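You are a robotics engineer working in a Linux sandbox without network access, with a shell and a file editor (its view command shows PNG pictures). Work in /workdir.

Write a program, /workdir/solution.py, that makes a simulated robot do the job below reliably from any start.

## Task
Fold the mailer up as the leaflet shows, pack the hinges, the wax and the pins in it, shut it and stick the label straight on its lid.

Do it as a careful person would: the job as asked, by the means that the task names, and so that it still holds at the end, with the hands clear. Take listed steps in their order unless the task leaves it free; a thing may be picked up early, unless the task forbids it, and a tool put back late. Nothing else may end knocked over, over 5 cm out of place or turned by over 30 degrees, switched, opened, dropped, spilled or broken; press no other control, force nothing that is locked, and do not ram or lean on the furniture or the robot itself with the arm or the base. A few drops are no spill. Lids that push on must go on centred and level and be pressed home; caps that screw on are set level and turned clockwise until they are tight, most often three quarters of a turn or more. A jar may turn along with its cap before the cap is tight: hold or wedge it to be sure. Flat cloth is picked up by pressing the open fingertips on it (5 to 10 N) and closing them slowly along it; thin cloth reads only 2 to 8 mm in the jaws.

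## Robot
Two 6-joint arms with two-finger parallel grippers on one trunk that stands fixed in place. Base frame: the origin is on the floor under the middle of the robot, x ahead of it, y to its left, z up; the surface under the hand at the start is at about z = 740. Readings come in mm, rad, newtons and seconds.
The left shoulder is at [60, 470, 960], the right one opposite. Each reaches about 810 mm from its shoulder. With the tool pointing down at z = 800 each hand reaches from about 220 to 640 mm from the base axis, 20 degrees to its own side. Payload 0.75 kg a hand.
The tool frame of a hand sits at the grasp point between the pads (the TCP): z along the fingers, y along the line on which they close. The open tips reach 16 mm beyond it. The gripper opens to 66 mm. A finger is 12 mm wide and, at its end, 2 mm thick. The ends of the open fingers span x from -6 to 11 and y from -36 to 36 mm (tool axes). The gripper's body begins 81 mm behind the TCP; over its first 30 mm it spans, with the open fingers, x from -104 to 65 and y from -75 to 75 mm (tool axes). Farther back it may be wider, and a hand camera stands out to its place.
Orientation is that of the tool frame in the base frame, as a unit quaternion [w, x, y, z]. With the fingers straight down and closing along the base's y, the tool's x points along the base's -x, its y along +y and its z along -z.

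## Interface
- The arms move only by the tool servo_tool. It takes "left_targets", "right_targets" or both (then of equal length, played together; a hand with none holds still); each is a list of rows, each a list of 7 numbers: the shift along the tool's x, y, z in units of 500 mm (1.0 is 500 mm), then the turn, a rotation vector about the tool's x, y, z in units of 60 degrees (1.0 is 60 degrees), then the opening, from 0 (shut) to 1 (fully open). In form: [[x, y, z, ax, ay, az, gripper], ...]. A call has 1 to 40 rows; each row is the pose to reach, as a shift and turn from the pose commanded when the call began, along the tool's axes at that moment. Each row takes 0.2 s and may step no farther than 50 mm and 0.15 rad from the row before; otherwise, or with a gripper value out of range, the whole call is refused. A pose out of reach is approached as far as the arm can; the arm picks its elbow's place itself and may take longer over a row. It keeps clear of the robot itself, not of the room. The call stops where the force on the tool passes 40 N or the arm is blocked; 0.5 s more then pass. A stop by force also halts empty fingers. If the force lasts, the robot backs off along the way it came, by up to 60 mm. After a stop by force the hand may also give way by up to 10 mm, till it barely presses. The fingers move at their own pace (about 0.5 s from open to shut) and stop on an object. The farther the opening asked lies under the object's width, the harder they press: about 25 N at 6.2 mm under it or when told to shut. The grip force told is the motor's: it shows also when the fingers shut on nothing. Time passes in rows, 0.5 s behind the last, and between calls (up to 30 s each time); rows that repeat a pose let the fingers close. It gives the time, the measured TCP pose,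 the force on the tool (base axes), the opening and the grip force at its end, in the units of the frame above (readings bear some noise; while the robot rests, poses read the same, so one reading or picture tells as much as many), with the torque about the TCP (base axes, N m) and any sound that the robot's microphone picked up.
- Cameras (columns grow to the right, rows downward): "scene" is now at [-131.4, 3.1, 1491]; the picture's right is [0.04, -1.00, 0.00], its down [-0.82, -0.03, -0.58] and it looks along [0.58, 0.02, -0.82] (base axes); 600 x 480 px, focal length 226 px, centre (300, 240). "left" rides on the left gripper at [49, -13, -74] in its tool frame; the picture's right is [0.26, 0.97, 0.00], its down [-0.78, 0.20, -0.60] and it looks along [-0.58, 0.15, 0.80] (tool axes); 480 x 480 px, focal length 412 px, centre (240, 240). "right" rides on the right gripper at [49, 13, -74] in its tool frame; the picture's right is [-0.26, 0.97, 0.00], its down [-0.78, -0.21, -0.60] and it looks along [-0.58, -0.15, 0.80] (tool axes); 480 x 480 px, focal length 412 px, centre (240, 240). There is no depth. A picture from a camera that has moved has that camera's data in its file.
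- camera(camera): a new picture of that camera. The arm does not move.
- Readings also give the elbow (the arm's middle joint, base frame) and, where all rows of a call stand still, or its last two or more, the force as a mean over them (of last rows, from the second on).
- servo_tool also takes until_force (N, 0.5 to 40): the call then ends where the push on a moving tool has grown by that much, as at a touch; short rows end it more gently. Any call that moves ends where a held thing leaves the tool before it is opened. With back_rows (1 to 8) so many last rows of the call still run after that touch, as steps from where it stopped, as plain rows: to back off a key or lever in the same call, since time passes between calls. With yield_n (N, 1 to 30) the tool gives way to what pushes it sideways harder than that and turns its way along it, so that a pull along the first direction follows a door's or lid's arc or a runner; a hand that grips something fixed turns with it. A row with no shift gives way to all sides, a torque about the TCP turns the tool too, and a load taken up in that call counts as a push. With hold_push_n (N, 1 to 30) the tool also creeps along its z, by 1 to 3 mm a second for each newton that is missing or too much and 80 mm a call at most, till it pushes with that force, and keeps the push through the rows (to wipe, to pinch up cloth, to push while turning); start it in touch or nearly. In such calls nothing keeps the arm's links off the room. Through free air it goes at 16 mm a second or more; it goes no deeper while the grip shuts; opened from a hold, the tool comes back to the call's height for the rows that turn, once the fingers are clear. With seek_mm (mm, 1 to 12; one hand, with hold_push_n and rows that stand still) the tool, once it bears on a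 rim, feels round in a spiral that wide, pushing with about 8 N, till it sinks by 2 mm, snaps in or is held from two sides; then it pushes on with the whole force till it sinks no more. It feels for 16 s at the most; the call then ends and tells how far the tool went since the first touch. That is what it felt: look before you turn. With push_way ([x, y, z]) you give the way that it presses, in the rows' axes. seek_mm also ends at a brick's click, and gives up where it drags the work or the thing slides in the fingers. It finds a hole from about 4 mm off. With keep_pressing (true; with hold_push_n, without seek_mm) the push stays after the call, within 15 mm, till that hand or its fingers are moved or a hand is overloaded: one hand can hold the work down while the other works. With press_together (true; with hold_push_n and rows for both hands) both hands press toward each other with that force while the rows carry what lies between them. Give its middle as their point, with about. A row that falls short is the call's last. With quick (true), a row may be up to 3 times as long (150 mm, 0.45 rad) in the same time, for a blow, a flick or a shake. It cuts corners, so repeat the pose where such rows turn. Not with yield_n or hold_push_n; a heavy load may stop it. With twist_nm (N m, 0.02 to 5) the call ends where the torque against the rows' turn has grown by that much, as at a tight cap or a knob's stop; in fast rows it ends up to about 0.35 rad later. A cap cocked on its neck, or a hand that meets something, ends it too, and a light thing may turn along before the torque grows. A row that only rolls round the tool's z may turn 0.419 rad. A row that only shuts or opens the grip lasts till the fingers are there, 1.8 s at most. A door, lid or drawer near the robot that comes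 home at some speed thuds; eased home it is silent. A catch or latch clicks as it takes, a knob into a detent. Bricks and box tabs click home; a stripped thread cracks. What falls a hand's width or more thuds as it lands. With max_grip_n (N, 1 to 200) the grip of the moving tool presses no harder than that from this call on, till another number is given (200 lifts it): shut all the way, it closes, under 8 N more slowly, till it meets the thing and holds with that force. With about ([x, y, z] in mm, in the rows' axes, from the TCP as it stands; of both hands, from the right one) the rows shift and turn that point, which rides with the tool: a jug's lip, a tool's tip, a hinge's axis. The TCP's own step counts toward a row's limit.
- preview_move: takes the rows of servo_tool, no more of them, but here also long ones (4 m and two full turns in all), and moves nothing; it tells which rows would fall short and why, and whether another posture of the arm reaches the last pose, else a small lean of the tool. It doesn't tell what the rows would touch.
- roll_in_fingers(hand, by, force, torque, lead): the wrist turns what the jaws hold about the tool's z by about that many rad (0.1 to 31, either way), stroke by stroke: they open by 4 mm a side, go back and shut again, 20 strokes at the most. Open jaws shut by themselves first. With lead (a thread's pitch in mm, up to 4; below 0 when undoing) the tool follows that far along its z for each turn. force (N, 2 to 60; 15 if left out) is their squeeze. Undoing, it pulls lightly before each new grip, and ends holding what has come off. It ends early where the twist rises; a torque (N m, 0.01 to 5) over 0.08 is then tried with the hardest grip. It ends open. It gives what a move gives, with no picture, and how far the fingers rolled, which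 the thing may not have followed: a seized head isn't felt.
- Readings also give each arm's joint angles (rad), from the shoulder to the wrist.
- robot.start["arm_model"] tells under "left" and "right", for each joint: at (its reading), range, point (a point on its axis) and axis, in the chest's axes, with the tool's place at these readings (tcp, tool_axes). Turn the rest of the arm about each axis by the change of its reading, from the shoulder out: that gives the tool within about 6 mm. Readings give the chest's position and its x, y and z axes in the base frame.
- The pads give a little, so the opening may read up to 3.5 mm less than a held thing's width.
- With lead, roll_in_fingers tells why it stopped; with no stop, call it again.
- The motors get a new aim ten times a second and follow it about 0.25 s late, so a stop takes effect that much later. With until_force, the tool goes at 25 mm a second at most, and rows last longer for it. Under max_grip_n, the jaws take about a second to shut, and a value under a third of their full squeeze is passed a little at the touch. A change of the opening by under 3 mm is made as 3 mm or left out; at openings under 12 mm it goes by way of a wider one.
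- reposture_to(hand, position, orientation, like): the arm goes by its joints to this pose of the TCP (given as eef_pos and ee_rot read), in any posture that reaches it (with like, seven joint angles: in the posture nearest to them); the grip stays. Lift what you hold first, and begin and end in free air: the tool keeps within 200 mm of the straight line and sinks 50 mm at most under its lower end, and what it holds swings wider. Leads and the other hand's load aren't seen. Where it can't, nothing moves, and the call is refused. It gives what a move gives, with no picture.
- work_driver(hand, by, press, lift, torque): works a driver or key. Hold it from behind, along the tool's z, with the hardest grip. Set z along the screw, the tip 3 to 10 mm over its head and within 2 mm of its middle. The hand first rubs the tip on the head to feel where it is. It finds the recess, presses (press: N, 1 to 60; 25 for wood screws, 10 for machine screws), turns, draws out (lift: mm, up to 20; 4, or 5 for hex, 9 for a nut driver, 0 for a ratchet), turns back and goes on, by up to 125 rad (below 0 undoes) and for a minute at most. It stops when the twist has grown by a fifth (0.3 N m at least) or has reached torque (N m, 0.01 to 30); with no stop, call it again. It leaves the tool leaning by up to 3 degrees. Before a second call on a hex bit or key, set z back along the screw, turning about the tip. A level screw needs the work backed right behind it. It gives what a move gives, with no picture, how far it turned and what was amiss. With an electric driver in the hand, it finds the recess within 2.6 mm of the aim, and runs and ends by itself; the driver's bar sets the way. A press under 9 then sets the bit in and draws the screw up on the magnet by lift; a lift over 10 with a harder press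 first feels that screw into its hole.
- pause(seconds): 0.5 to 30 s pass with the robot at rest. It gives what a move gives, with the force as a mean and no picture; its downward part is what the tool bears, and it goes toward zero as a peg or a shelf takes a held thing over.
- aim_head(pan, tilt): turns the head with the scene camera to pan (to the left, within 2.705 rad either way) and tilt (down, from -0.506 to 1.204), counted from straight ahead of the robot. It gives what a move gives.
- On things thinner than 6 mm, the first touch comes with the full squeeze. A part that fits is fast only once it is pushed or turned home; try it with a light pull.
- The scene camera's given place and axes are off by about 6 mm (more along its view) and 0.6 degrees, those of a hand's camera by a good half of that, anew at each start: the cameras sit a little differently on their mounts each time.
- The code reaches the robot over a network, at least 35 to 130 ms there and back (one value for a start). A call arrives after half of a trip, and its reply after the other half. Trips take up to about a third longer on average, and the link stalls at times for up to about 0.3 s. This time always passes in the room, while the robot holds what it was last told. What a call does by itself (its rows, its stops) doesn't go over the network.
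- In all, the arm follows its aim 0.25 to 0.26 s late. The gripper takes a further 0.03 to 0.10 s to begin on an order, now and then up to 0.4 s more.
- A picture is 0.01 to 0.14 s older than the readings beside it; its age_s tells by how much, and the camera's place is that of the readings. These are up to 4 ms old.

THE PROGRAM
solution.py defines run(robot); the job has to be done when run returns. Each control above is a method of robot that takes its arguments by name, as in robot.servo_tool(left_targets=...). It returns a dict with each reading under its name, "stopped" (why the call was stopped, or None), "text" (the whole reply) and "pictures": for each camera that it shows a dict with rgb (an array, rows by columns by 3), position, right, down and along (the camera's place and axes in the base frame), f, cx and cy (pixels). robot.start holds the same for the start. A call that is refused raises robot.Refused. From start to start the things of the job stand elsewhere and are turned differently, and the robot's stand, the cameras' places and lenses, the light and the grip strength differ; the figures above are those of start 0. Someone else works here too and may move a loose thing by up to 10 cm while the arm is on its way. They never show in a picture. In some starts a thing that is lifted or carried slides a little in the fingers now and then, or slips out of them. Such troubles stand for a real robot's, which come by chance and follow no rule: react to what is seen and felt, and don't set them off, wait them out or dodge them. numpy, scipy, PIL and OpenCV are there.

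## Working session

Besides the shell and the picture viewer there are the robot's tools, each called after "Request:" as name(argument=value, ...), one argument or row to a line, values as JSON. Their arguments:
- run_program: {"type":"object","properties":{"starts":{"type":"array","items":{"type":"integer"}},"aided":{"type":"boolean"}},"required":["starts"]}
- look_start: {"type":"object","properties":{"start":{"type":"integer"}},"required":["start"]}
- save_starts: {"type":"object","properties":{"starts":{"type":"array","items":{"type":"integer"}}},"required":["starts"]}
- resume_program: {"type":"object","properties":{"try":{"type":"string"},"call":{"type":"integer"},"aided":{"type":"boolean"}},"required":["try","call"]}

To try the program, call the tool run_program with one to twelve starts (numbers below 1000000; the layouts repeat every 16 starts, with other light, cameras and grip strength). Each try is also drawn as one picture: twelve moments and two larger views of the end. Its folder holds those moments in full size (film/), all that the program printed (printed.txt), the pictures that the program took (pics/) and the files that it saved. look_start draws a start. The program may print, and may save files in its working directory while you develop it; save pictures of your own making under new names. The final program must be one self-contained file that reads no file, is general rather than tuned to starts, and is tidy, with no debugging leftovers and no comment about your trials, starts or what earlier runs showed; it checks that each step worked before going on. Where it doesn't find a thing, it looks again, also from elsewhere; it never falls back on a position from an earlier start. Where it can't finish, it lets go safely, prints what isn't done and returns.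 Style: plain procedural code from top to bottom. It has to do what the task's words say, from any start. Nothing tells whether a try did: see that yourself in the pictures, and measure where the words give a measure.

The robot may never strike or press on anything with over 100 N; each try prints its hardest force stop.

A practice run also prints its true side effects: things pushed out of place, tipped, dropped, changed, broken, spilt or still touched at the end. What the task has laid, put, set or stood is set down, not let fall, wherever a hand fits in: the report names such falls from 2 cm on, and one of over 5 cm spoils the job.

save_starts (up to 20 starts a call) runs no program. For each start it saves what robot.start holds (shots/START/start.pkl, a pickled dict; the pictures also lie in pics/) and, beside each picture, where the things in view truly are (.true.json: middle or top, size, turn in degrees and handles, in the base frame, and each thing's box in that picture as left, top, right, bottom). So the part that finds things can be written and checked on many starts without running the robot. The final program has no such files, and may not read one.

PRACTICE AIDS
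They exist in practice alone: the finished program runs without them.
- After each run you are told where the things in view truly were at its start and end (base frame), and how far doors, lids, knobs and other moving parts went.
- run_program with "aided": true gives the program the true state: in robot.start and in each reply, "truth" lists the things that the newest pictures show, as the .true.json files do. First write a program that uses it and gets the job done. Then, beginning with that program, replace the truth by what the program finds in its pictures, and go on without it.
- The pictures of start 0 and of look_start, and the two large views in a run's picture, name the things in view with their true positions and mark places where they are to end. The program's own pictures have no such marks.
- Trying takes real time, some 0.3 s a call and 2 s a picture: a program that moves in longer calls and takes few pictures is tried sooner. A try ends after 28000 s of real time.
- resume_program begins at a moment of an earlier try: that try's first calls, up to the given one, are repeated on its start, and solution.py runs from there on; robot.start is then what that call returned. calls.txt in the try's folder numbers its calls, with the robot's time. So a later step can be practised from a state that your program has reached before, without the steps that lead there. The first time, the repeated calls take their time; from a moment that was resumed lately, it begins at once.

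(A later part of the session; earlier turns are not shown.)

```bash
cd /workdir/dev; wc -l p*.py; cat p99_run.py p91_label.py
```

```text
   149 p1_kin.py
   208 p2_move.py
    80 p3_model.py
   281 p40_see.py
   150 p45_shape.py
   152 p5_plan.py
   281 p6_jobs.py
   144 p7_look.py
   402 p8_fold.py
   172 p90_pack.py
   267 p91_label.py
    39 p99_run.py
    14 pn.py
  2339 total


def run(robot):
    begin(robot)
    S['box'] = dict(S['seen'], x=420.0, y=100.0, yaw=0.0)
    try:
        insist(calibrate, 'left')
        insist(clear_table)
        if len(blank_views('right')[0]) < 100:
            locate()
            insist(bring, [middle_job()], [[pinch_ways('tuck')], back_job()])
        insist(calibrate, 'right')
        insist(find_label)
        locate()
        work('the back wall does not stand', lambda: under(70, 'back'), fold_back)
        work('the back wall leans out', lambda: under(81, 'back'), fold_back, 1, needed=False)
        work('the front wall does not stand', lambda: under(70, 'front'), fold_front)
        work('the front wall leans out', lambda: under(84, 'front'), fold_front, 2, needed=False)
        lift_flaps('inner-', 'inner+')
        work('an ear does not stay in', lambda: under(65, 'back ear-', 'front ear-', 'back ear+', 'front ear+'), fold_ear, 10)
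        work('a side wall does not lock', unrolled, roll_side, 7)
        S['fast'] = ['front', 'back', 'outer-', 'outer+']
        S['box'].update({panel: 90.0 for panel in S['fast']})
        work('a wing of the lid stands out', lambda: under(88, 'wing-', 'wing+'), fold_wing, 5, needed=False)
        work('a wing of the lid does not stay in', lambda: under(84, 'wing-', 'wing+'), fold_wing)
        for name in SLOTS:
            insist(pack, name)
        locate()
        work('the tuck flap does not stay bent', lambda: under(48, 'tuck'), fold_tuck)
        work('the lid does not stay shut', lambda: under(78, 'lid'), tuck_in)
        insist(press_lid)
        locate()
        work('the lid does not go home', lambda: under(82, 'lid'), press_lid, 2)
        stick_label()
        print('Done: the mailer is folded, packed, shut and labelled.')
    except (Failed, Bumped, robot.Refused) as reason:
        print('Not done, from this step on:', reason)
    S['label_grip'] = None
    back_out()


LABEL = np.array([(-45, -35, 0), (45, -35, 0), (45, 35, 0), (-45, 35, 0)], float)
LABEL_SPOT = np.array([20, 1.75, 56.5])


def snap(view, image, corners, spread, reaches):
    """Shifts and turns the corners of a convex thing till its outline lies where the image falls off. Also gives the share of the outline found."""
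    middle, x = corners.mean(0), np.zeros(6)

    def moved(x):
        return middle + (corners - middle) @ expm(x[3:] * np.radians(spread[3:])).T + x[:3] * spread[:3]

    for reach in reaches:
        ends = cv2.convexHull(project(view, moved(x)).astype(np.float32), returnPoints=False).ravel()
        a, b, t = np.repeat(ends, 16), np.repeat(np.roll(ends, -1), 16), np.tile(np.linspace(0.08, 0.92, 16), len(ends))[:, None]

        def outline(x):
            pixels = project(view, moved(x))
            return pixels[a] + t * (pixels[b] - pixels[a]), pixels[b] - pixels[a]

        points, along = outline(x)
        n, steps = along[:, ::-1] * [1, -1] / np.linalg.norm(along, axis=1, keepdims=True), np.arange(-reach - 1.5, reach + 1.6, 0.5)
        line = sample(image, points[:, None] + n[:, None] * steps[:, None])
        drop = np.nan_to_num(line[:, :-6] - line[:, 6:])
        target, found = points + n * steps[3 + drop.argmax(1)][:, None], drop.max(1) > 0.15
        fit = least_squares(lambda x: np.r_[((outline(x)[0] - target) * n).sum(1)[found], x], x, loss='cauchy', f_scale=max(reach / 5, 0.7), max_nfev=20)
        x = fit.x
    return moved(x), (np.abs(fit.fun[:-6]) < 1.5).sum() / len(a)


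def whiteness(view):
    """How light the darkest colour is, with print closed over."""
    return cv2.morphologyEx(np.log(view['rgb'].min(2)), cv2.MORPH_CLOSE, disk(1 if view['name'] == 'scene' else 9))


def peel_way(azimuth, roll, corner, first, last):
    """The jaws take a free corner of the label and turn it back over the feeder's edge, since it only peels at a wide angle."""
    stages = [(a, a, 7 + a / 50) for a in np.linspace(first, last, 7)] + [(last, 116, 15), (last, 116, 24), (70, 105, 60), (55, 95, 100)]
    way = [at([corner, -11 - radius * np.cos(np.radians(a)), 72 + radius * np.sin(np.radians(a))], lean(azimuth, 0, roll, -tilt), grip=0) for tilt, a, radius in stages]
    return [backed(way[0], 35)] + way


def lay_way(azimuth, roll, corner):
    """The label in the jaws slopes down to its far edge, and lies flat once the fingertips are near the lid."""
    askew = max(abs(azimuth + 90) - 30, 0)
    return [at(LABEL_SPOT + [corner, -18, lift + askew / 6], lean(azimuth, 0, roll, -22 - askew / 5), grip=0) for lift in (52, 8)]


def label_grips():
    """The ways in which the right hand can peel the label off the feeder, with their prices."""
    grips, bulk, S['bulk'] = {}, S['bulk'], 0 * S['bulk']
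    for azimuth in range(-150, -29, 15):
        for roll in ROLLS:
            for corner in (-35, 35):
                for first, last in ((28, 110), (42, 110), (28, 97), (42, 97)):
                    way, grip = peel_way(azimuth, roll, corner, first, last), (azimuth, roll, corner)
                    worst = strain_at('right', way, S['label'][None])[0]
                    if worst < 0.95 and (azimuth + 90) * corner > -1200:
                        grips[grip] = min(grips.get(grip, (9,)), (max(worst, 0.5) + (110 - last) / 25 + first / 200 + abs(azimuth + 90) / 300, first, last))
    S['bulk'] = bulk
    best = min(grips.values(), default=(0,))[0]
    return {grip: price for grip, price in grips.items() if price[0] < best + 0.45}


def on_label(spots, azimuth, elevation, roll):
    """The shut fingertips on points of the label, as it is to lie on the lid."""
    return sum(hold_ways([(*LABEL_SPOT[:2] + place, azimuth, elevation, [roll]) for place in spots], 0, 56), [])


@lru_cache(None)
def tack_ways(grip):
    """The left hand presses on the label's middle and its far corners, clear of the right hand that still holds it."""
    spots, laying = [(0, 12), (-grip[2], 25), (grip[2], 26)], lay_way(*grip)[1]
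    ways = [on_label(spots, grip[0] + 180 + swing, elevation, roll) for swing in (0, 25, -25, 50, -50) for elevation in (55, 68) for roll in ROLLS]
    gaps = [min(hands_apart(point, laying) for point in way) for way in ways]
    return [way for way, room_left in zip(ways, gaps) if room_left >= min(15, max(gaps))]


def lay_job(grip, leeway=11):
    """The label may sit askew in the jaws, so the hand needs leeway to turn about it."""
    above, (p, R, *rest) = lay_way(*grip)
    return [[[above] + [(LABEL_SPOT + M @ (p - LABEL_SPOT), M @ R, *rest) for M in rot_z(np.radians([-leeway, leeway]))]], tack_ways(grip), 'right']


def label_job(leeway=0):
    """Since the shut mailer can still be shifted, though not turned, the steps before need not plan for the leeway."""
    return tuple(lay_job(grip, leeway) for grip in S['label_grips'])


def white_patch(view, height, near, within):
    """The place and the turn (give or take a half turn) of the label-sized white patch that lies at a height near a point."""
    white = from_above(view, whiteness(view), height)
    white = np.where(np.hypot(MAP_X - near[0], MAP_Y - near[1]) < within, white, 0)
    count, blobs, stats, middles = cv2.connectedComponentsWithStats(cv2.morphologyEx((white > white.max() - 0.25).astype(np.uint8), cv2.MORPH_OPEN, disk(1)))
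    for k in sorted(range(1, count), key=lambda k: abs(stats[k, 4] * CELL ** 2 - 6300)):
        (x, y), (a, b), angle = cv2.minAreaRect(np.c_[MAP_X[blobs == k], MAP_Y[blobs == k]].astype(np.float32))
        if 65 < max(a, b) < 115 and 45 < min(a, b) < 90:
            return np.array([x, y, np.radians(angle + 90 * (a < b))])


def find_label():
    """Where the label lies on its feeder; the dark feeder tells which edge is the free one."""
    for h in HANDS:
        park(h)
    rough = white_patch(look('scene'), 75, (420, -260), 230)
    for target in ([] if rough is None else [rough[:2]] * 2) + [(x, y) for y in (-230, -330) for x in (420, 320, 520)]:
        view = look_down('right', np.r_[target, TABLE + 75], 230)
        place = white_patch(view, 75, target, 130)
        if place is not None:
            sides = [np.nanmean(sample(view['light'], project(view, np.array([(u, v, 75) for u in (-30, 0, 30)]) @ rot_z(place[2]).T + [*place[:2], TABLE]))) for v in (-50, 50)]
            corners = LABEL @ rot_z(place[2] + np.pi * (sides[0] < sides[1])).T + [*place[:2], TABLE + 75]
            corners, share = snap(view, whiteness(view), corners, np.array([20, 20, 3, 0.5, 0.5, 15]), (14, 7, 3))
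            along = corners[1] + corners[2] - corners[0] - corners[3]
            if share > 0.5:
                S['label'] = np.r_[corners.mean(0)[:2], np.arctan2(along[1], along[0])]
                S['label_grips'] = label_grips()
                return
    raise Failed('the label cannot be found on its feeder')


def on_feeder(view):
    """Whether the label's white still hides the dark feeder."""
    bed = np.array([(u, v, 75) for u in range(-30, 31, 10) for v in (5, 15, 25)]) @ rot_z(S['label'][2]).T + [*S['label'][:2], TABLE]
    return np.mean(sample(whiteness(view), project(view, bed), 0) > np.log(view['level'])) > 0.5


def peel_label(grip):
    """Peels the label off, and tells whether it has left the feeder."""
    h, (_, first, last), feeder = 'right', S['label_grips'][grip], dict(zip(('x', 'y', 'yaw'), S['label']))
    points = room(peel_way(*grip, first, last), feeder)
    park(other(h))
    travel(h, with_grip(points[0], 40))
    settle(h)
    move(h, with_grip(points[1], 40), step=6)
    settle(h)
    jaws(h, 0)
    move(h, *points[2:], step=5)
    return not on_feeder(look(h))


def refit(view):
    """Corrects the mailer's place from one close view."""
    new_place()
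    add_fit(fit_view(view, S['box'], (8, 4, 3)), 30, 0.3)


def label_on_lid(lift=0.0):
    M, origin = placed('floor')
    return origin + (LABEL + LABEL_SPOT + lift * UP) @ M.T


def label_error(corners):
    """How far a flat label's middle is from its spot on the lid, and by what angle it is askew."""
    M, origin = placed('floor')
    along = M.T @ (corners[1] + corners[2] - corners[0] - corners[3])
    return (corners.mean(0) - origin - M @ LABEL_SPOT) * [1, 1, 0], np.degrees(np.arctan2(along[1], along[0]))


def lay_label(grip):
    """The right hand lays the label on the lid and steers it straight under the left hand's camera."""
    h, g, (azimuth, roll, corner) = 'right', 'left', grip
    above, down = room(lay_way(*grip))
    travel(h, shifted(above, 30 * UP), above)
    settle(h)
    look_down(g, room([at(LABEL_SPOT + [0, 20, 5], DOWN, np.zeros(3))])[0][0], 240)
    held, height, lid = (LABEL - [corner, -18, 0]) @ lean(azimuth, 0, roll) + TIP, (down[0] + down[1] @ TIP)[2], label_on_lid()[0, 2]
    for k in range(9):
        view, (p, R), tip = look(g), true_fk(h, joints(h)), where(h)
        refit(view)
        corners = p + held @ R.T
        if k:
            corners[:, 2] = np.interp(LABEL[:, 1], (-35, 35), (1.3 * tip[2] - 0.3 * lid, lid))
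        found, share = snap(view, whiteness(view), corners, np.array([6, 6, 2, 4, 3, 10] if k else [6, 6, 3, 8, 8, 10]), (30, 16, 8, 4, 3))
        corners = found if share > 0.4 else corners
        held = (corners - p) @ R
        flat = tip + (corners - tip) @ expm(np.cross(unit(np.cross(corners[1] - corners[0], corners[3] - corners[0])), UP)).T
        # Tacking draws the label a little toward the hand that holds it.
        off, skew = label_error(flat - 3 * placed('floor')[0][:, 1])
        if k > 1 and np.linalg.norm(off) < 4 and abs(skew) < 0.7:
            break
        straight, middle, (p, R) = turn(UP, -skew), flat.mean(0), aimed(h)
        goal = np.r_[(middle - off + straight @ (tip - middle))[:2], height]
        try:
            move(h, *[at(goal + lift * UP, straight @ R) for lift in ((30, 0) if k == 0 else (0,))], step=4)
            settle(h)
        except Bumped:
            height = max(height, where(h)[2]) + 5
            move(h, at([*goal[:2], height + 3], straight @ R), step=4)
        if k == 0:
            held = (label_on_lid() - aimed(h)[0]) @ aimed(h)[1]
        elif where(h)[2] > height + 9:
            raise Bumped('the hand does not get down to the lid')


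def tack_label(grip):
    """The left fingertips tack the label at three points and stay on it, while the right ones slip off its corner."""
    h, g = 'right', 'left'
    middle, *corners = room(choose(lay_job(grip))[2])
    press_on(g, middle, 10)
    for last, point in zip([middle] + corners, corners + [middle]):
        move(g, shifted(last, 10 * UP), shifted(point, 10 * UP), step=8)
        move(g, point, *[with_push(point, -10 * UP)] * 3, step=5)
    jaws(h, 8)
    p, R = aimed(h)
    move(h, at(p - 45 * R[:, 2], R, np.zeros(3)), step=5)
    lift_off(g)


def press_label():
    """Presses the label on with the fingertips, spot by spot from the middle outward; strokes would drag the light box along."""
    h, way = choose([[on_label(LABEL[:, :2], azimuth, elevation, roll) for azimuth in range(0, 360, 45) for elevation in (80, 64) for roll in ROLLS]])
    _, R, _, _, tip = way[0]

    def over(u, v, lift=0, force=0):
        return room([at(LABEL_SPOT + [u, v, lift], R, tip, 0, -force * UP)])[0]

    park(other(h))
    travel(h, over(0, 0, 10))
    for u in sorted(np.linspace(-39, 39, 9), key=abs):
        move(h, over(u, -31, 9), step=15)
        settle(h)
        dabs = [over(u, v, lift, force) for v in np.linspace(-31, 31, 9) for lift, force in ((8, 0), (0, 4), (0, 7), (0, 7), (8, 0))]
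        move(h, *dabs, over(u, 31, 10), step=12)
    lift_off(h)


def label_seen():
    """How far the label on the lid is off its spot and askew, or None if it isn't there."""
    park('right')
    view = look_down('left', label_on_lid().mean(0), 260)
    refit(view)
    corners, share = snap(view, whiteness(view), label_on_lid(-1), np.array([15, 15, 1.5, 1, 1, 10]), (30, 16, 8, 4, 3))
    return label_error(corners) if share > 0.5 else None


def put_label_on():
    """Takes the label from the feeder, unless it is in the hand already, and tacks it on the lid."""
    for h in HANDS:
        park(h)
    if not has_label('right') or on_feeder(look('scene')):
        S['label_grip'] = None
        find_label()
        bring([label_job(11)], limit=0.8)
        grip = min(S['label_grips'], key=lambda grip: S['label_grips'][grip][0] + max(job_strain(lay_job(grip), here())[0], 0.5) ** 3)
        if not peel_label(grip):
            return
        S['label_grip'] = grip
    else:
        bring([lay_job(S['label_grip'])])
    lay_label(S['label_grip'])
    tack_label(S['label_grip'])


def stick_label():
    for _ in range(4):
        if not went_well(put_label_on):
            locate()
        if label_seen():
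            break
    else:
        raise Failed('the label could not be laid on the lid')
    S['label_grip'] = None
    insist(press_label)
    error = label_seen()
    if error is None or abs(error[1]) > 4:
        raise Failed('the label does not lie straight on the lid')
```

```bash
cd /workdir/dev; cat p8_fold.py
```

```text
def with_push(point, push):
    return (*point[:3], np.asarray(push, float), point[4])


def with_grip(point, width):
    return (*point[:2], width / 66, *point[3:])


def shifted(point, shift):
    return (point[0] + shift, *point[1:])


def backed(point, distance):
    return shifted(point, -distance * point[1][:, 2])


def press_on(h, point, force=12):
    travel(h, shifted(point, 60 * UP), shifted(point, 10 * UP))
    settle(h)
    move(h, point, with_push(point, -force * UP), step=5)
    # The joints' friction adds to the force that is read, and too high a reading would stop the other hand's work.
    share = max(1 - (S['reply'][h + '_force'][2] - force - 5) / force, 0.5)
    if share < 0.9:
        S['push'][h], S['bent'][h] = share * S['push'][h], share * S['bent'][h]
        move(h, with_push(point, S['push'][h]))


def lift_off(h, height=90, aside=np.zeros(3)):
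    """Takes the push off where the hand has got to, and lifts it."""
    p, R = true_fk(h, joints(h))
    move(h, *[at(p + shift, R, np.zeros(3)) for shift in [4 * UP] + [8 * UP + aside] * int(aside.any()) + [height * UP + aside]], step=20)


def plan_slide(path, failures):
    """The hold that takes the mailer farthest along the path, and each hand's way points. Holds that have failed or strain the arm count for less."""
    best, turned = (0,), np.abs(wrap(path[:, 2] - path[0, 2])) > 0.15
    for number, (kind, hands, strains) in enumerate(slide_holds(path)):
        jumps = np.max([np.abs(np.diff(ik(h, p, R), axis=0, prepend=ik(h, p[:1], R[:1]))).max(1) for h, (p, R, *_) in hands.items()], 0)
        for limit, worth in ((0.99, 1), (1.08, 0.25), (1.2, 0.02)):
            n = np.argmax(np.r_[(strains > limit) | (jumps > 2) | (turned & (kind == 'fingers')), True])
            ways = {h: [(p[k], R[k], *rest) for k in range(n)] for h, (p, R, *rest) in hands.items()}
            gain = gap(path[:n], path[0]).max(initial=0) * worth * 0.3 ** (failures.count(number) + (kind == 'fingers') / 2)
            best = max(best, (round(gain, 3), -strains[:n].max(initial=0), number, kind, ways), key=lambda option: option[:2])
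    return best[2:] if best[0] > 0 else None


def drag(ways):
    """Fingertips press on the card and pull it along."""
    for h in HANDS:
        press_on(h, ways[h][0]) if h in ways else park(h)
    pulls = {h: [with_push(b, 5.5 * (b[0] - a[0]) / max(np.linalg.norm(b[0] - a[0]), 8) - 12 * UP) for a, b in zip(way, way[1:])] for h, way in ways.items()}
    count = len(next(iter(pulls.values())))
    for k in range(0, count - 1, 4):
        together({h: pull[k:min(k + 4, count - 1)] for h, pull in pulls.items()})
    follow({h: pull[-1:] for h, pull in pulls.items()}, 5)
    # A fingertip may have slipped into a slit and would lift the card, so the hands leave backward, one by one.
    backs = {h: way[0][0] - way[-1][0] for h, way in ways.items()}
    for h in sorted(ways, key=lambda hand: backs[hand] @ crease('front')[1]):
        lift_off(h, aside=12 * backs[h] / max(np.linalg.norm(backs[h]), 20))


def carry_along(h, points):
    """The jaws take a standing panel by its edge and draw the mailer along."""
    park(other(h))
    travel(h, with_grip(backed(points[0], 45), 44), with_grip(points[0], 44))
    settle(h)
    jaws(h, 0, 15)
    move(h, *points[1:], step=12)
    settle(h)
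    jaws(h, 44)
    move(h, with_grip(backed(points[-1], 40), 44))
    lift_off(h)


def slide(path, hold, failures):
    """Slides the mailer along the path, as far as one hold will take it. Tells whether that was all the way."""
    number, kind, ways = hold
    h, points = next(iter(ways.items()))
    try:
        carry_along(h, points) if kind == 'jaws' else drag(ways)
        S['box'].update(zip(('x', 'y', 'yaw'), path[len(points) - 1]))
    except Bumped:
        p, R = true_fk(h, joints(h))
        S['box'].update(zip(('x', 'y', 'yaw'), path[np.argmin([np.linalg.norm(p - p1) + 100 * np.linalg.norm(logm(R.T @ R1)) for p1, R1, *_ in points])]))
        back_out()
    locate()
    if gap(here()[0], path[len(points) - 1]) > 0.6 * gap(path[0], path[len(points) - 1]):
        failures.append(number)
    return len(points) == len(path)


def bring(jobs, later=(), also=(), limit=0.93):
    """Sees to it that the mailer lies where one of the jobs can be done, and those in also; after a bump, with more ease. Gives that job's number."""
    limit, failures = 0.6 if S['bumped'] else limit, []
    for slides in range(17):
        strains = [job_strain(job, here())[0] for job in jobs]
        if slides == 16 or max([min(strains)] + [job_strain(job, here())[0] for job in also if slides < 8]) < limit:
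            break
        for h in HANDS:
            park(h)
        map_things(look('scene'))
        path = route(jobs, later, also)
        hold = (gap(path[0], path[-1]) > 1.5 or min(strains) > 0.93 + 0.02 * slides) and len(path) > 1 and plan_slide(path, failures)
        if not hold:
            break
        limit = 0.93 if slide(path, hold, failures) else 0.6
    S['bumped'] = False
    if min(strains) > 1.2:
        raise Failed('the mailer cannot be brought to a place for the next step')
    return int(np.argmin(strains))


def work(what, left, action, tries=4, needed=True):
    """Goes at a step, with a new look after each go, till nothing of it is left."""
    for _ in range(tries):
        parts = left()
        if not parts:
            return
        went_well(action, parts)
        locate()
    if needed and left():
        raise Failed(what)


def under(angle, *panels):
    return [panel for panel in panels if S['box'][panel] < angle]


def lying(*flaps):
    """Those of the flaps whose free edge lies too low for a fingertip to get under it."""
    heights = rims(S['box'])[0][:, 2] - TABLE
    return [flap for flap in flaps if heights[RIM_OWNER == flap].max() < (12.5 if flap == 'front' else 9.5)]


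def pinch_up(flaps):
    """Pinches a flat flap's edge against the card, and tips the hand so that the edge lifts and stays a little raised."""
    flap = flaps[bring([[pinch_ways(flap)] for flap in flaps], {'tuck': [back_job()], 'front': [front_job()]}.get(flaps[0], [ear_job('back ear' + end) for end in '-+']))]
    h, way = choose([pinch_ways(flap)])
    (p, R0, _, _, tip), _, (_, R1, _, _, _) = room(way)
    out, spin, span = crease(flap)[1], logm(R0.T @ R1) / 38, max(PANELS[flap][3] + 7.5, 58)
    foot = p + R0 @ tip + (0, 2, -2, 3.5, -3.5)[S['pinched'].count(flap) % 5] * out
    S['pinched'].append(flap)

    def tipped(point, degrees, width, grip, force):
        """The inner fingertip at a point; with a negative width, the outer one."""
        return at(point, R0 @ expm(spin * degrees), tip * [1, width / 66, 1], grip / 66, -force * UP)

    def feel(point, degrees, width):
        move(h, *[tipped(point + lift * UP, degrees, width, 66, force) for lift, force in ((4, 0), (0, 0), (0, 6))], step=6)
        height = where(h, tip * [1, width / 66, 1])[2]
        move(h, tipped(point + 4 * UP, degrees, width, 66, 0))
        return height

    park(other(h))
    travel(h, tipped(foot + 72 * out + 5 * UP, -7, -66, 66, 0))
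    settle(h)
    table, foot[2] = feel(foot + 72 * out - 3 * UP, -7, -66), feel(foot, 8, 66)
    level = np.clip(2.4 - np.degrees((foot[2] - table) / 66), -3, 3)
    move(h, tipped(foot + 5 * UP, level, 66, 66, 0), step=6)
    settle(h)
    move(h, tipped(foot, level, 66, 66, 0), tipped(foot, level, 66, 66, 6), step=4)
    jaws(h, span, 25)
    foot[:2], S['aim'][h] = where(h, tip * [1, span / 66, 1])[:2], joints(h)
    move(h, *[tipped(foot, level, span, span, force) for force in (6, 20)])
    S['trim'][h] = (S['aim'][h] - joints(h)) * [0, 0, 0, 1, 0, 0]
    w = jaws(h, span - 8, 10) + 1.5
    move(h, *[tipped(foot, level + a, w, w - 8, 20) for a in (1, 2, 3, 4, 6, 9, 13, 17)], tipped(foot, 23, w - 1, w - 8, 20), tipped(foot, 38, w - 2, w - 8, 16))
    held = S['reply'][h + '_gripper_force'] > 2.5
    wait(6 if held else 0.5)
    move(h, tipped(foot, 24, w - 1, w - 8, 14), *[tipped(foot, 24, min(w + 7, 66), min(w + 7, 66), force) for force in (12, 6)])
    S['trim'][h] = np.zeros(6)
    lift_off(h, height=60)
    expect({flap: 18.0 if held else 1.0})


def lift_flaps(*flaps):
    work('a flap would not lift off the table', lambda: lying(*flaps), pinch_up, 2 + 2 * len(flaps), needed=False)


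def follow(ways, most):
    """Takes hands through their way points against springy loads: what a hand falls short, it makes up by pushing, up to a force."""
    extra, stages = {h: np.zeros(3) for h in ways}, list(zip(*ways.values()))
    for k, goals in enumerate(stages):
        for _ in range(5 if k == len(stages) - 1 else 2):
            together({h: [with_push(goal, goal[3] + extra[h])] for h, goal in zip(ways, goals)})
            worst = 0
            for h, (p, R, _, _, tip) in zip(ways, goals):
                short, J = p + R @ tip - where(h, tip), jacobian(h, S['aim'][h], tip)[:3]
                short[2] *= short[2] > 0 or where(h, tip)[2] > TABLE + 10
                short -= np.clip(short, -1.2, 1.2)
                push = extra[h] + 800 * np.linalg.solve(J / STIFFNESS @ J.T, short)
                extra[h], worst = push * most / max(np.linalg.norm(push), most), max(worst, np.linalg.norm(short))
            if worst < (1.5 if k == len(stages) - 1 else 4):
                break


def stroke(h, points, most=5):
    follow({h: points}, most)


def take_up(job):
    """The other hand holds the mailer down, and the working hand goes to the beginning of its way."""
    h, way, holder = choose(job)
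    points, holder = room(way), room(holder)
    park(h)
    press_on(other(h), holder[0], 15)
    travel(h, shifted(points[0], 15 * UP), points[0])
    settle(h)
    return h, points, holder


def draw_back(h, *points):
    move(h, *[with_push(point, (0, 0, 0)) for point in points], step=15)
    park(h)
    lift_off(other(h))


def fold_back(_):
    """Folds the back wall well past upright, since card springs back; the holding hand meanwhile bends the lid out of the way."""
    lift_flaps('tuck')
    bring([back_job()], [[pinch_ways('front')], front_job()])
    raised = S['box']['back'] > 17
    h, points, holder = take_up([[way[12 * raised:] for way in back_ways()], back_job()[1]])
    expect({'back': 86.0, 'lid': -35.0, 'back ear-': -20.0, 'back ear+': -20.0}, {'back': 45.0, 'lid': 3.0, 'back ear-': 0.0, 'back ear+': 0.0})
    if not raised:
        stroke(h, points[1:9])
        wait(6)
        move(h, *points[9:13], step=18)
    move(h, *points[-8:-6], step=12)
    stroke(h, points[-6:], 10)
    move(other(h), with_push(holder[1], -12 * UP), step=8)
    wait(8)
    draw_back(h, points[-4], points[-7], points[-8])


def fold_front(_):
    lift_flaps('front')
    bring([front_job()], limit=0.7)
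    h, points, _ = take_up(front_job())
    expect({'front': 88.0}, {'front': 55.0})
    stroke(h, points[1:], 10)
    wait(8)
    draw_back(h, points[7], points[6], shifted(points[6], 25 * crease('front')[1]))


def fold_ear(ears):
    ready = [ear for ear in ears if ear.startswith('back') or 'back ear' + ear[-1] not in ears]
    ear = ready[bring([ear_job(ear) for ear in ready], [ear_job(ear) for ear in ears if ear not in ready] + [roll_job('-'), roll_job('+')])]
    h, points, _ = take_up(ear_job(ear))
    expect({ear: 87.0, ear.split()[0]: S['box'][ear.split()[0]] - 3}, {ear: 45.0})
    stroke(h, points[1:], 4)
    wait(8)
    draw_back(h, points[6], points[5], points[3])


def square_up(_):
    """Draws the ears of one end together, which sets the front and back walls upright."""
    bring([[square_ways()]])
    h, way = choose([square_ways()])
    park(other(h))
    press_on(h, room(way)[0], 10)
    jaws(h, 36, 10)
    lift_off(h)
    expect({'front': 85.0, 'back': 85.0})


def roll_side(ends):
    """One hand rolls the side over and pins it by its ridge; the other squeezes the inner wall upright; then the ridge is pressed till the tabs click."""
    lift_flaps(*['inner' + end for end in ends])
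    if len(under(14, 'outer-', 'outer+')) == 2:
        bring([roll_job(end) for end in ends], also=[[square_ways()]])
        work('the walls lean out', lambda: under(84, 'front', 'back'), square_up, 1, needed=False)
    ends = [end for end in ends if S['box']['outer' + end] > 14] or ends
    end = ends[bring([roll_job(end) for end in ends], [wing_job('-'), wing_job('+')] * (len(unrolled()) == 1))]
    h, points, helper = take_up(roll_job(end))
    g, (pin, ridge), clicks = other(h), points[-2:], S['clicks']
    move(h, *points[1:8], step=12)
    settle(h)
    sprung = {'outer' + end: 50.0, 'top' + end: 58.0, 'inner' + end: 35.0}
    home = {panel + end: 90.0 for panel in ('outer', 'top', 'inner', 'front ear', 'back ear')}
    expect(sprung, *[dict(zip(sprung, angles)) for angles in ((50.0, 30.0, 90.0), (22.0, 5.0, 65.0), (45.0, 0.0, 20.0))], home)
    stroke(h, points[8:-2])
    move(h, pin, step=9)
    if np.linalg.norm((where(h, pin[4]) - pin[0] - pin[1] @ pin[4]) / [18, 18, 10]) > 1:
        raise Bumped('the finger is not on the ridge')
    lift_off(g, height=15)
    move(g, *helper[1:4], max_grip_n=15)
    settle(g)
    move(g, *helper[4:6], step=9)
    for pin in (pin, ridge, ridge):
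        lock_side(h, pin, ridge, helper)
        if S['clicks'] > clicks:
            expect(dict(home, front=88.0, back=88.0), sprung)
            break
    jaws(g, 50)
    lift_off(g, height=60)
    lift_off(h, height=40)
    park(g)


def lock_side(h, pin, ridge, helper):
    """The helping hand takes the side over from the pinning one and squeezes it; the pinning one comes back to press."""
    g, clicks, over = other(h), S['clicks'], with_push(shifted(ridge, 14 * UP), 0 * UP)
    move(h, pin, step=9)
    move(g, helper[6], step=9, max_grip_n=15)
    move(h, *[with_push(backed(shifted(pin, 14 * UP), distance), 0 * UP) for distance in (0, 60)], step=12)
    move(g, helper[7], step=9)
    move(g, with_grip(helper[8], 12), step=5, max_grip_n=30)
    move(g, with_grip(helper[9], max(jaws(g, 0, 30) - 2, 6)), step=9, max_grip_n=6)
    move(h, backed(over, 60), over, step=15)
    settle(h)
    move(h, with_push(ridge, 0 * UP), step=3)
    for force in range(8, 27, 2):
        move(h, with_push(ridge, ridge[3] * [0.25, 0.25, 0] - force * UP), step=5)
        if where(h, ridge[4])[2] < TABLE + 42:
            raise Bumped('the ridge is not under the finger')
        if S['clicks'] >= clicks + 2 or S['reply'][h + '_force'][2] > 31:
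            break


def turn_flap(h, points):
    """Takes a flap of the lid in the jaws, turns it through the way points and holds it there for a while."""
    travel(h, with_push(with_grip(backed(points[0], 50), 48), 0 * UP), with_push(with_grip(points[0], 48), 0 * UP))
    settle(h)
    jaws(h, 0, 20)
    stroke(h, points[1:])
    wait(3)


def fold_wing(wings):
    wing = wings[bring([wing_job(wing[-1]) for wing in wings], [pack_job(), tuck_job(), shut_job(), label_job()])]
    h, way, holder = choose(wing_job(wing[-1]))
    points = room(way)
    park(h)
    press_on(other(h), room(holder)[0])
    turn_flap(h, points[:7])
    move(h, points[5], points[4], step=12)
    jaws(h, 24)
    move(h, with_grip(backed(points[4], 55), 24), with_grip(points[7], 24), points[7], points[8], step=15)
    settle(h)
    stroke(h, points[9:])
    wait(5)
    move(h, *points[12:8:-1], step=6)
    draw_back(h, points[8], points[7])
    expect({wing: 90.0, 'lid': S['box']['lid'] - 1}, {wing: 60.0})


def fold_tuck(_):
    """The last step at which the mailer can still be moved, so its place has to suit those that follow."""
    bring([tuck_job()], also=[shut_job(), label_job()] if S['box']['lid'] < -10 else [], limit=0.8)
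    h, way = choose(tuck_job())
    points = room(way)
    park(other(h))
    turn_flap(h, points[:7])
    stroke(h, points[7:])
    move(h, with_push(points[-1], 0 * UP))
    jaws(h, 30)
    move(h, with_push(with_grip(backed(points[-1], 55), 30), 0 * UP))
    expect({'lid': 3.0, 'tuck': 58.0})


def lid_still_up(before, after):
    """Of two pictures from one place: the share that looks the same, where the open lid stood and a half shut one would not."""
    was, should = (paint(after, dict(S['box'], **angles))[0] for angles in (S['seen'], {'lid': 47.0, 'tuck': 68.0}))
    gone = (was > 0) & (before['card'] > 0.5) & (cv2.dilate(should, disk(8)) == 0)
    return ((np.abs(after['shade'] - before['shade']) < 0.12) & (after['card'] > 0.5))[gone].sum() / (gone.sum() + 150)


def tuck_in(_):
    """One hand holds the lid half shut while the other bends the flap under it; then the lid is rocked down with the flap behind the front wall."""
    h, way, cradle = choose(shut_job(S['box']['lid'], S['box']['tuck']))
    g, points, cradle = other(h), room(way), room(cradle)
    park(h)
    travel(g, backed(cradle[0], 110))
    travel(h, points[0])
    settle(h)
    before = evidence(look(g))
    expect({'lid': 86.0, 'tuck': 88.0}, {'lid': 51.0, 'tuck': 54.0}, {'lid': 28.0, 'tuck': 58.0})
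    stroke(h, points[1:5])
    if lid_still_up(before, evidence(look(g))) > 0.6:
        raise Bumped('the lid has slipped from the fingertips')
    move(g, backed(cradle[0], 12), step=12)
    settle(g)
    move(g, cradle[0], step=4)
    move(h, points[5], step=6)
    follow({h: points[6:9], g: cradle[:1] * 3}, 14)
    follow({h: [with_push(point, S['push'][h]) for point in points[9:]], g: [with_push(point, S['push'][g]) for point in cradle[1:4]]}, 10)
    together({h: [with_push(backed(points[-1], 40), 0 * UP)], g: [with_push(cradle[3], S['push'][g] * UP)]})
    stroke(g, [with_push(point, S['push'][g] * 10 / max(np.linalg.norm(S['push'][g]), 10)) for point in cradle[4:]], 8)
    move(g, backed(cradle[-1], 30))
    park(g)


def press_lid(_=None):
    h, way = choose([lid_press_ways()])
    points = room(way)
    park(other(h))
    travel(h, points[0])
    settle(h)
    stroke(h, points[1:], 12)
    lift_off(h)
    expect({'lid': 90.0, 'tuck': 88.0})
```

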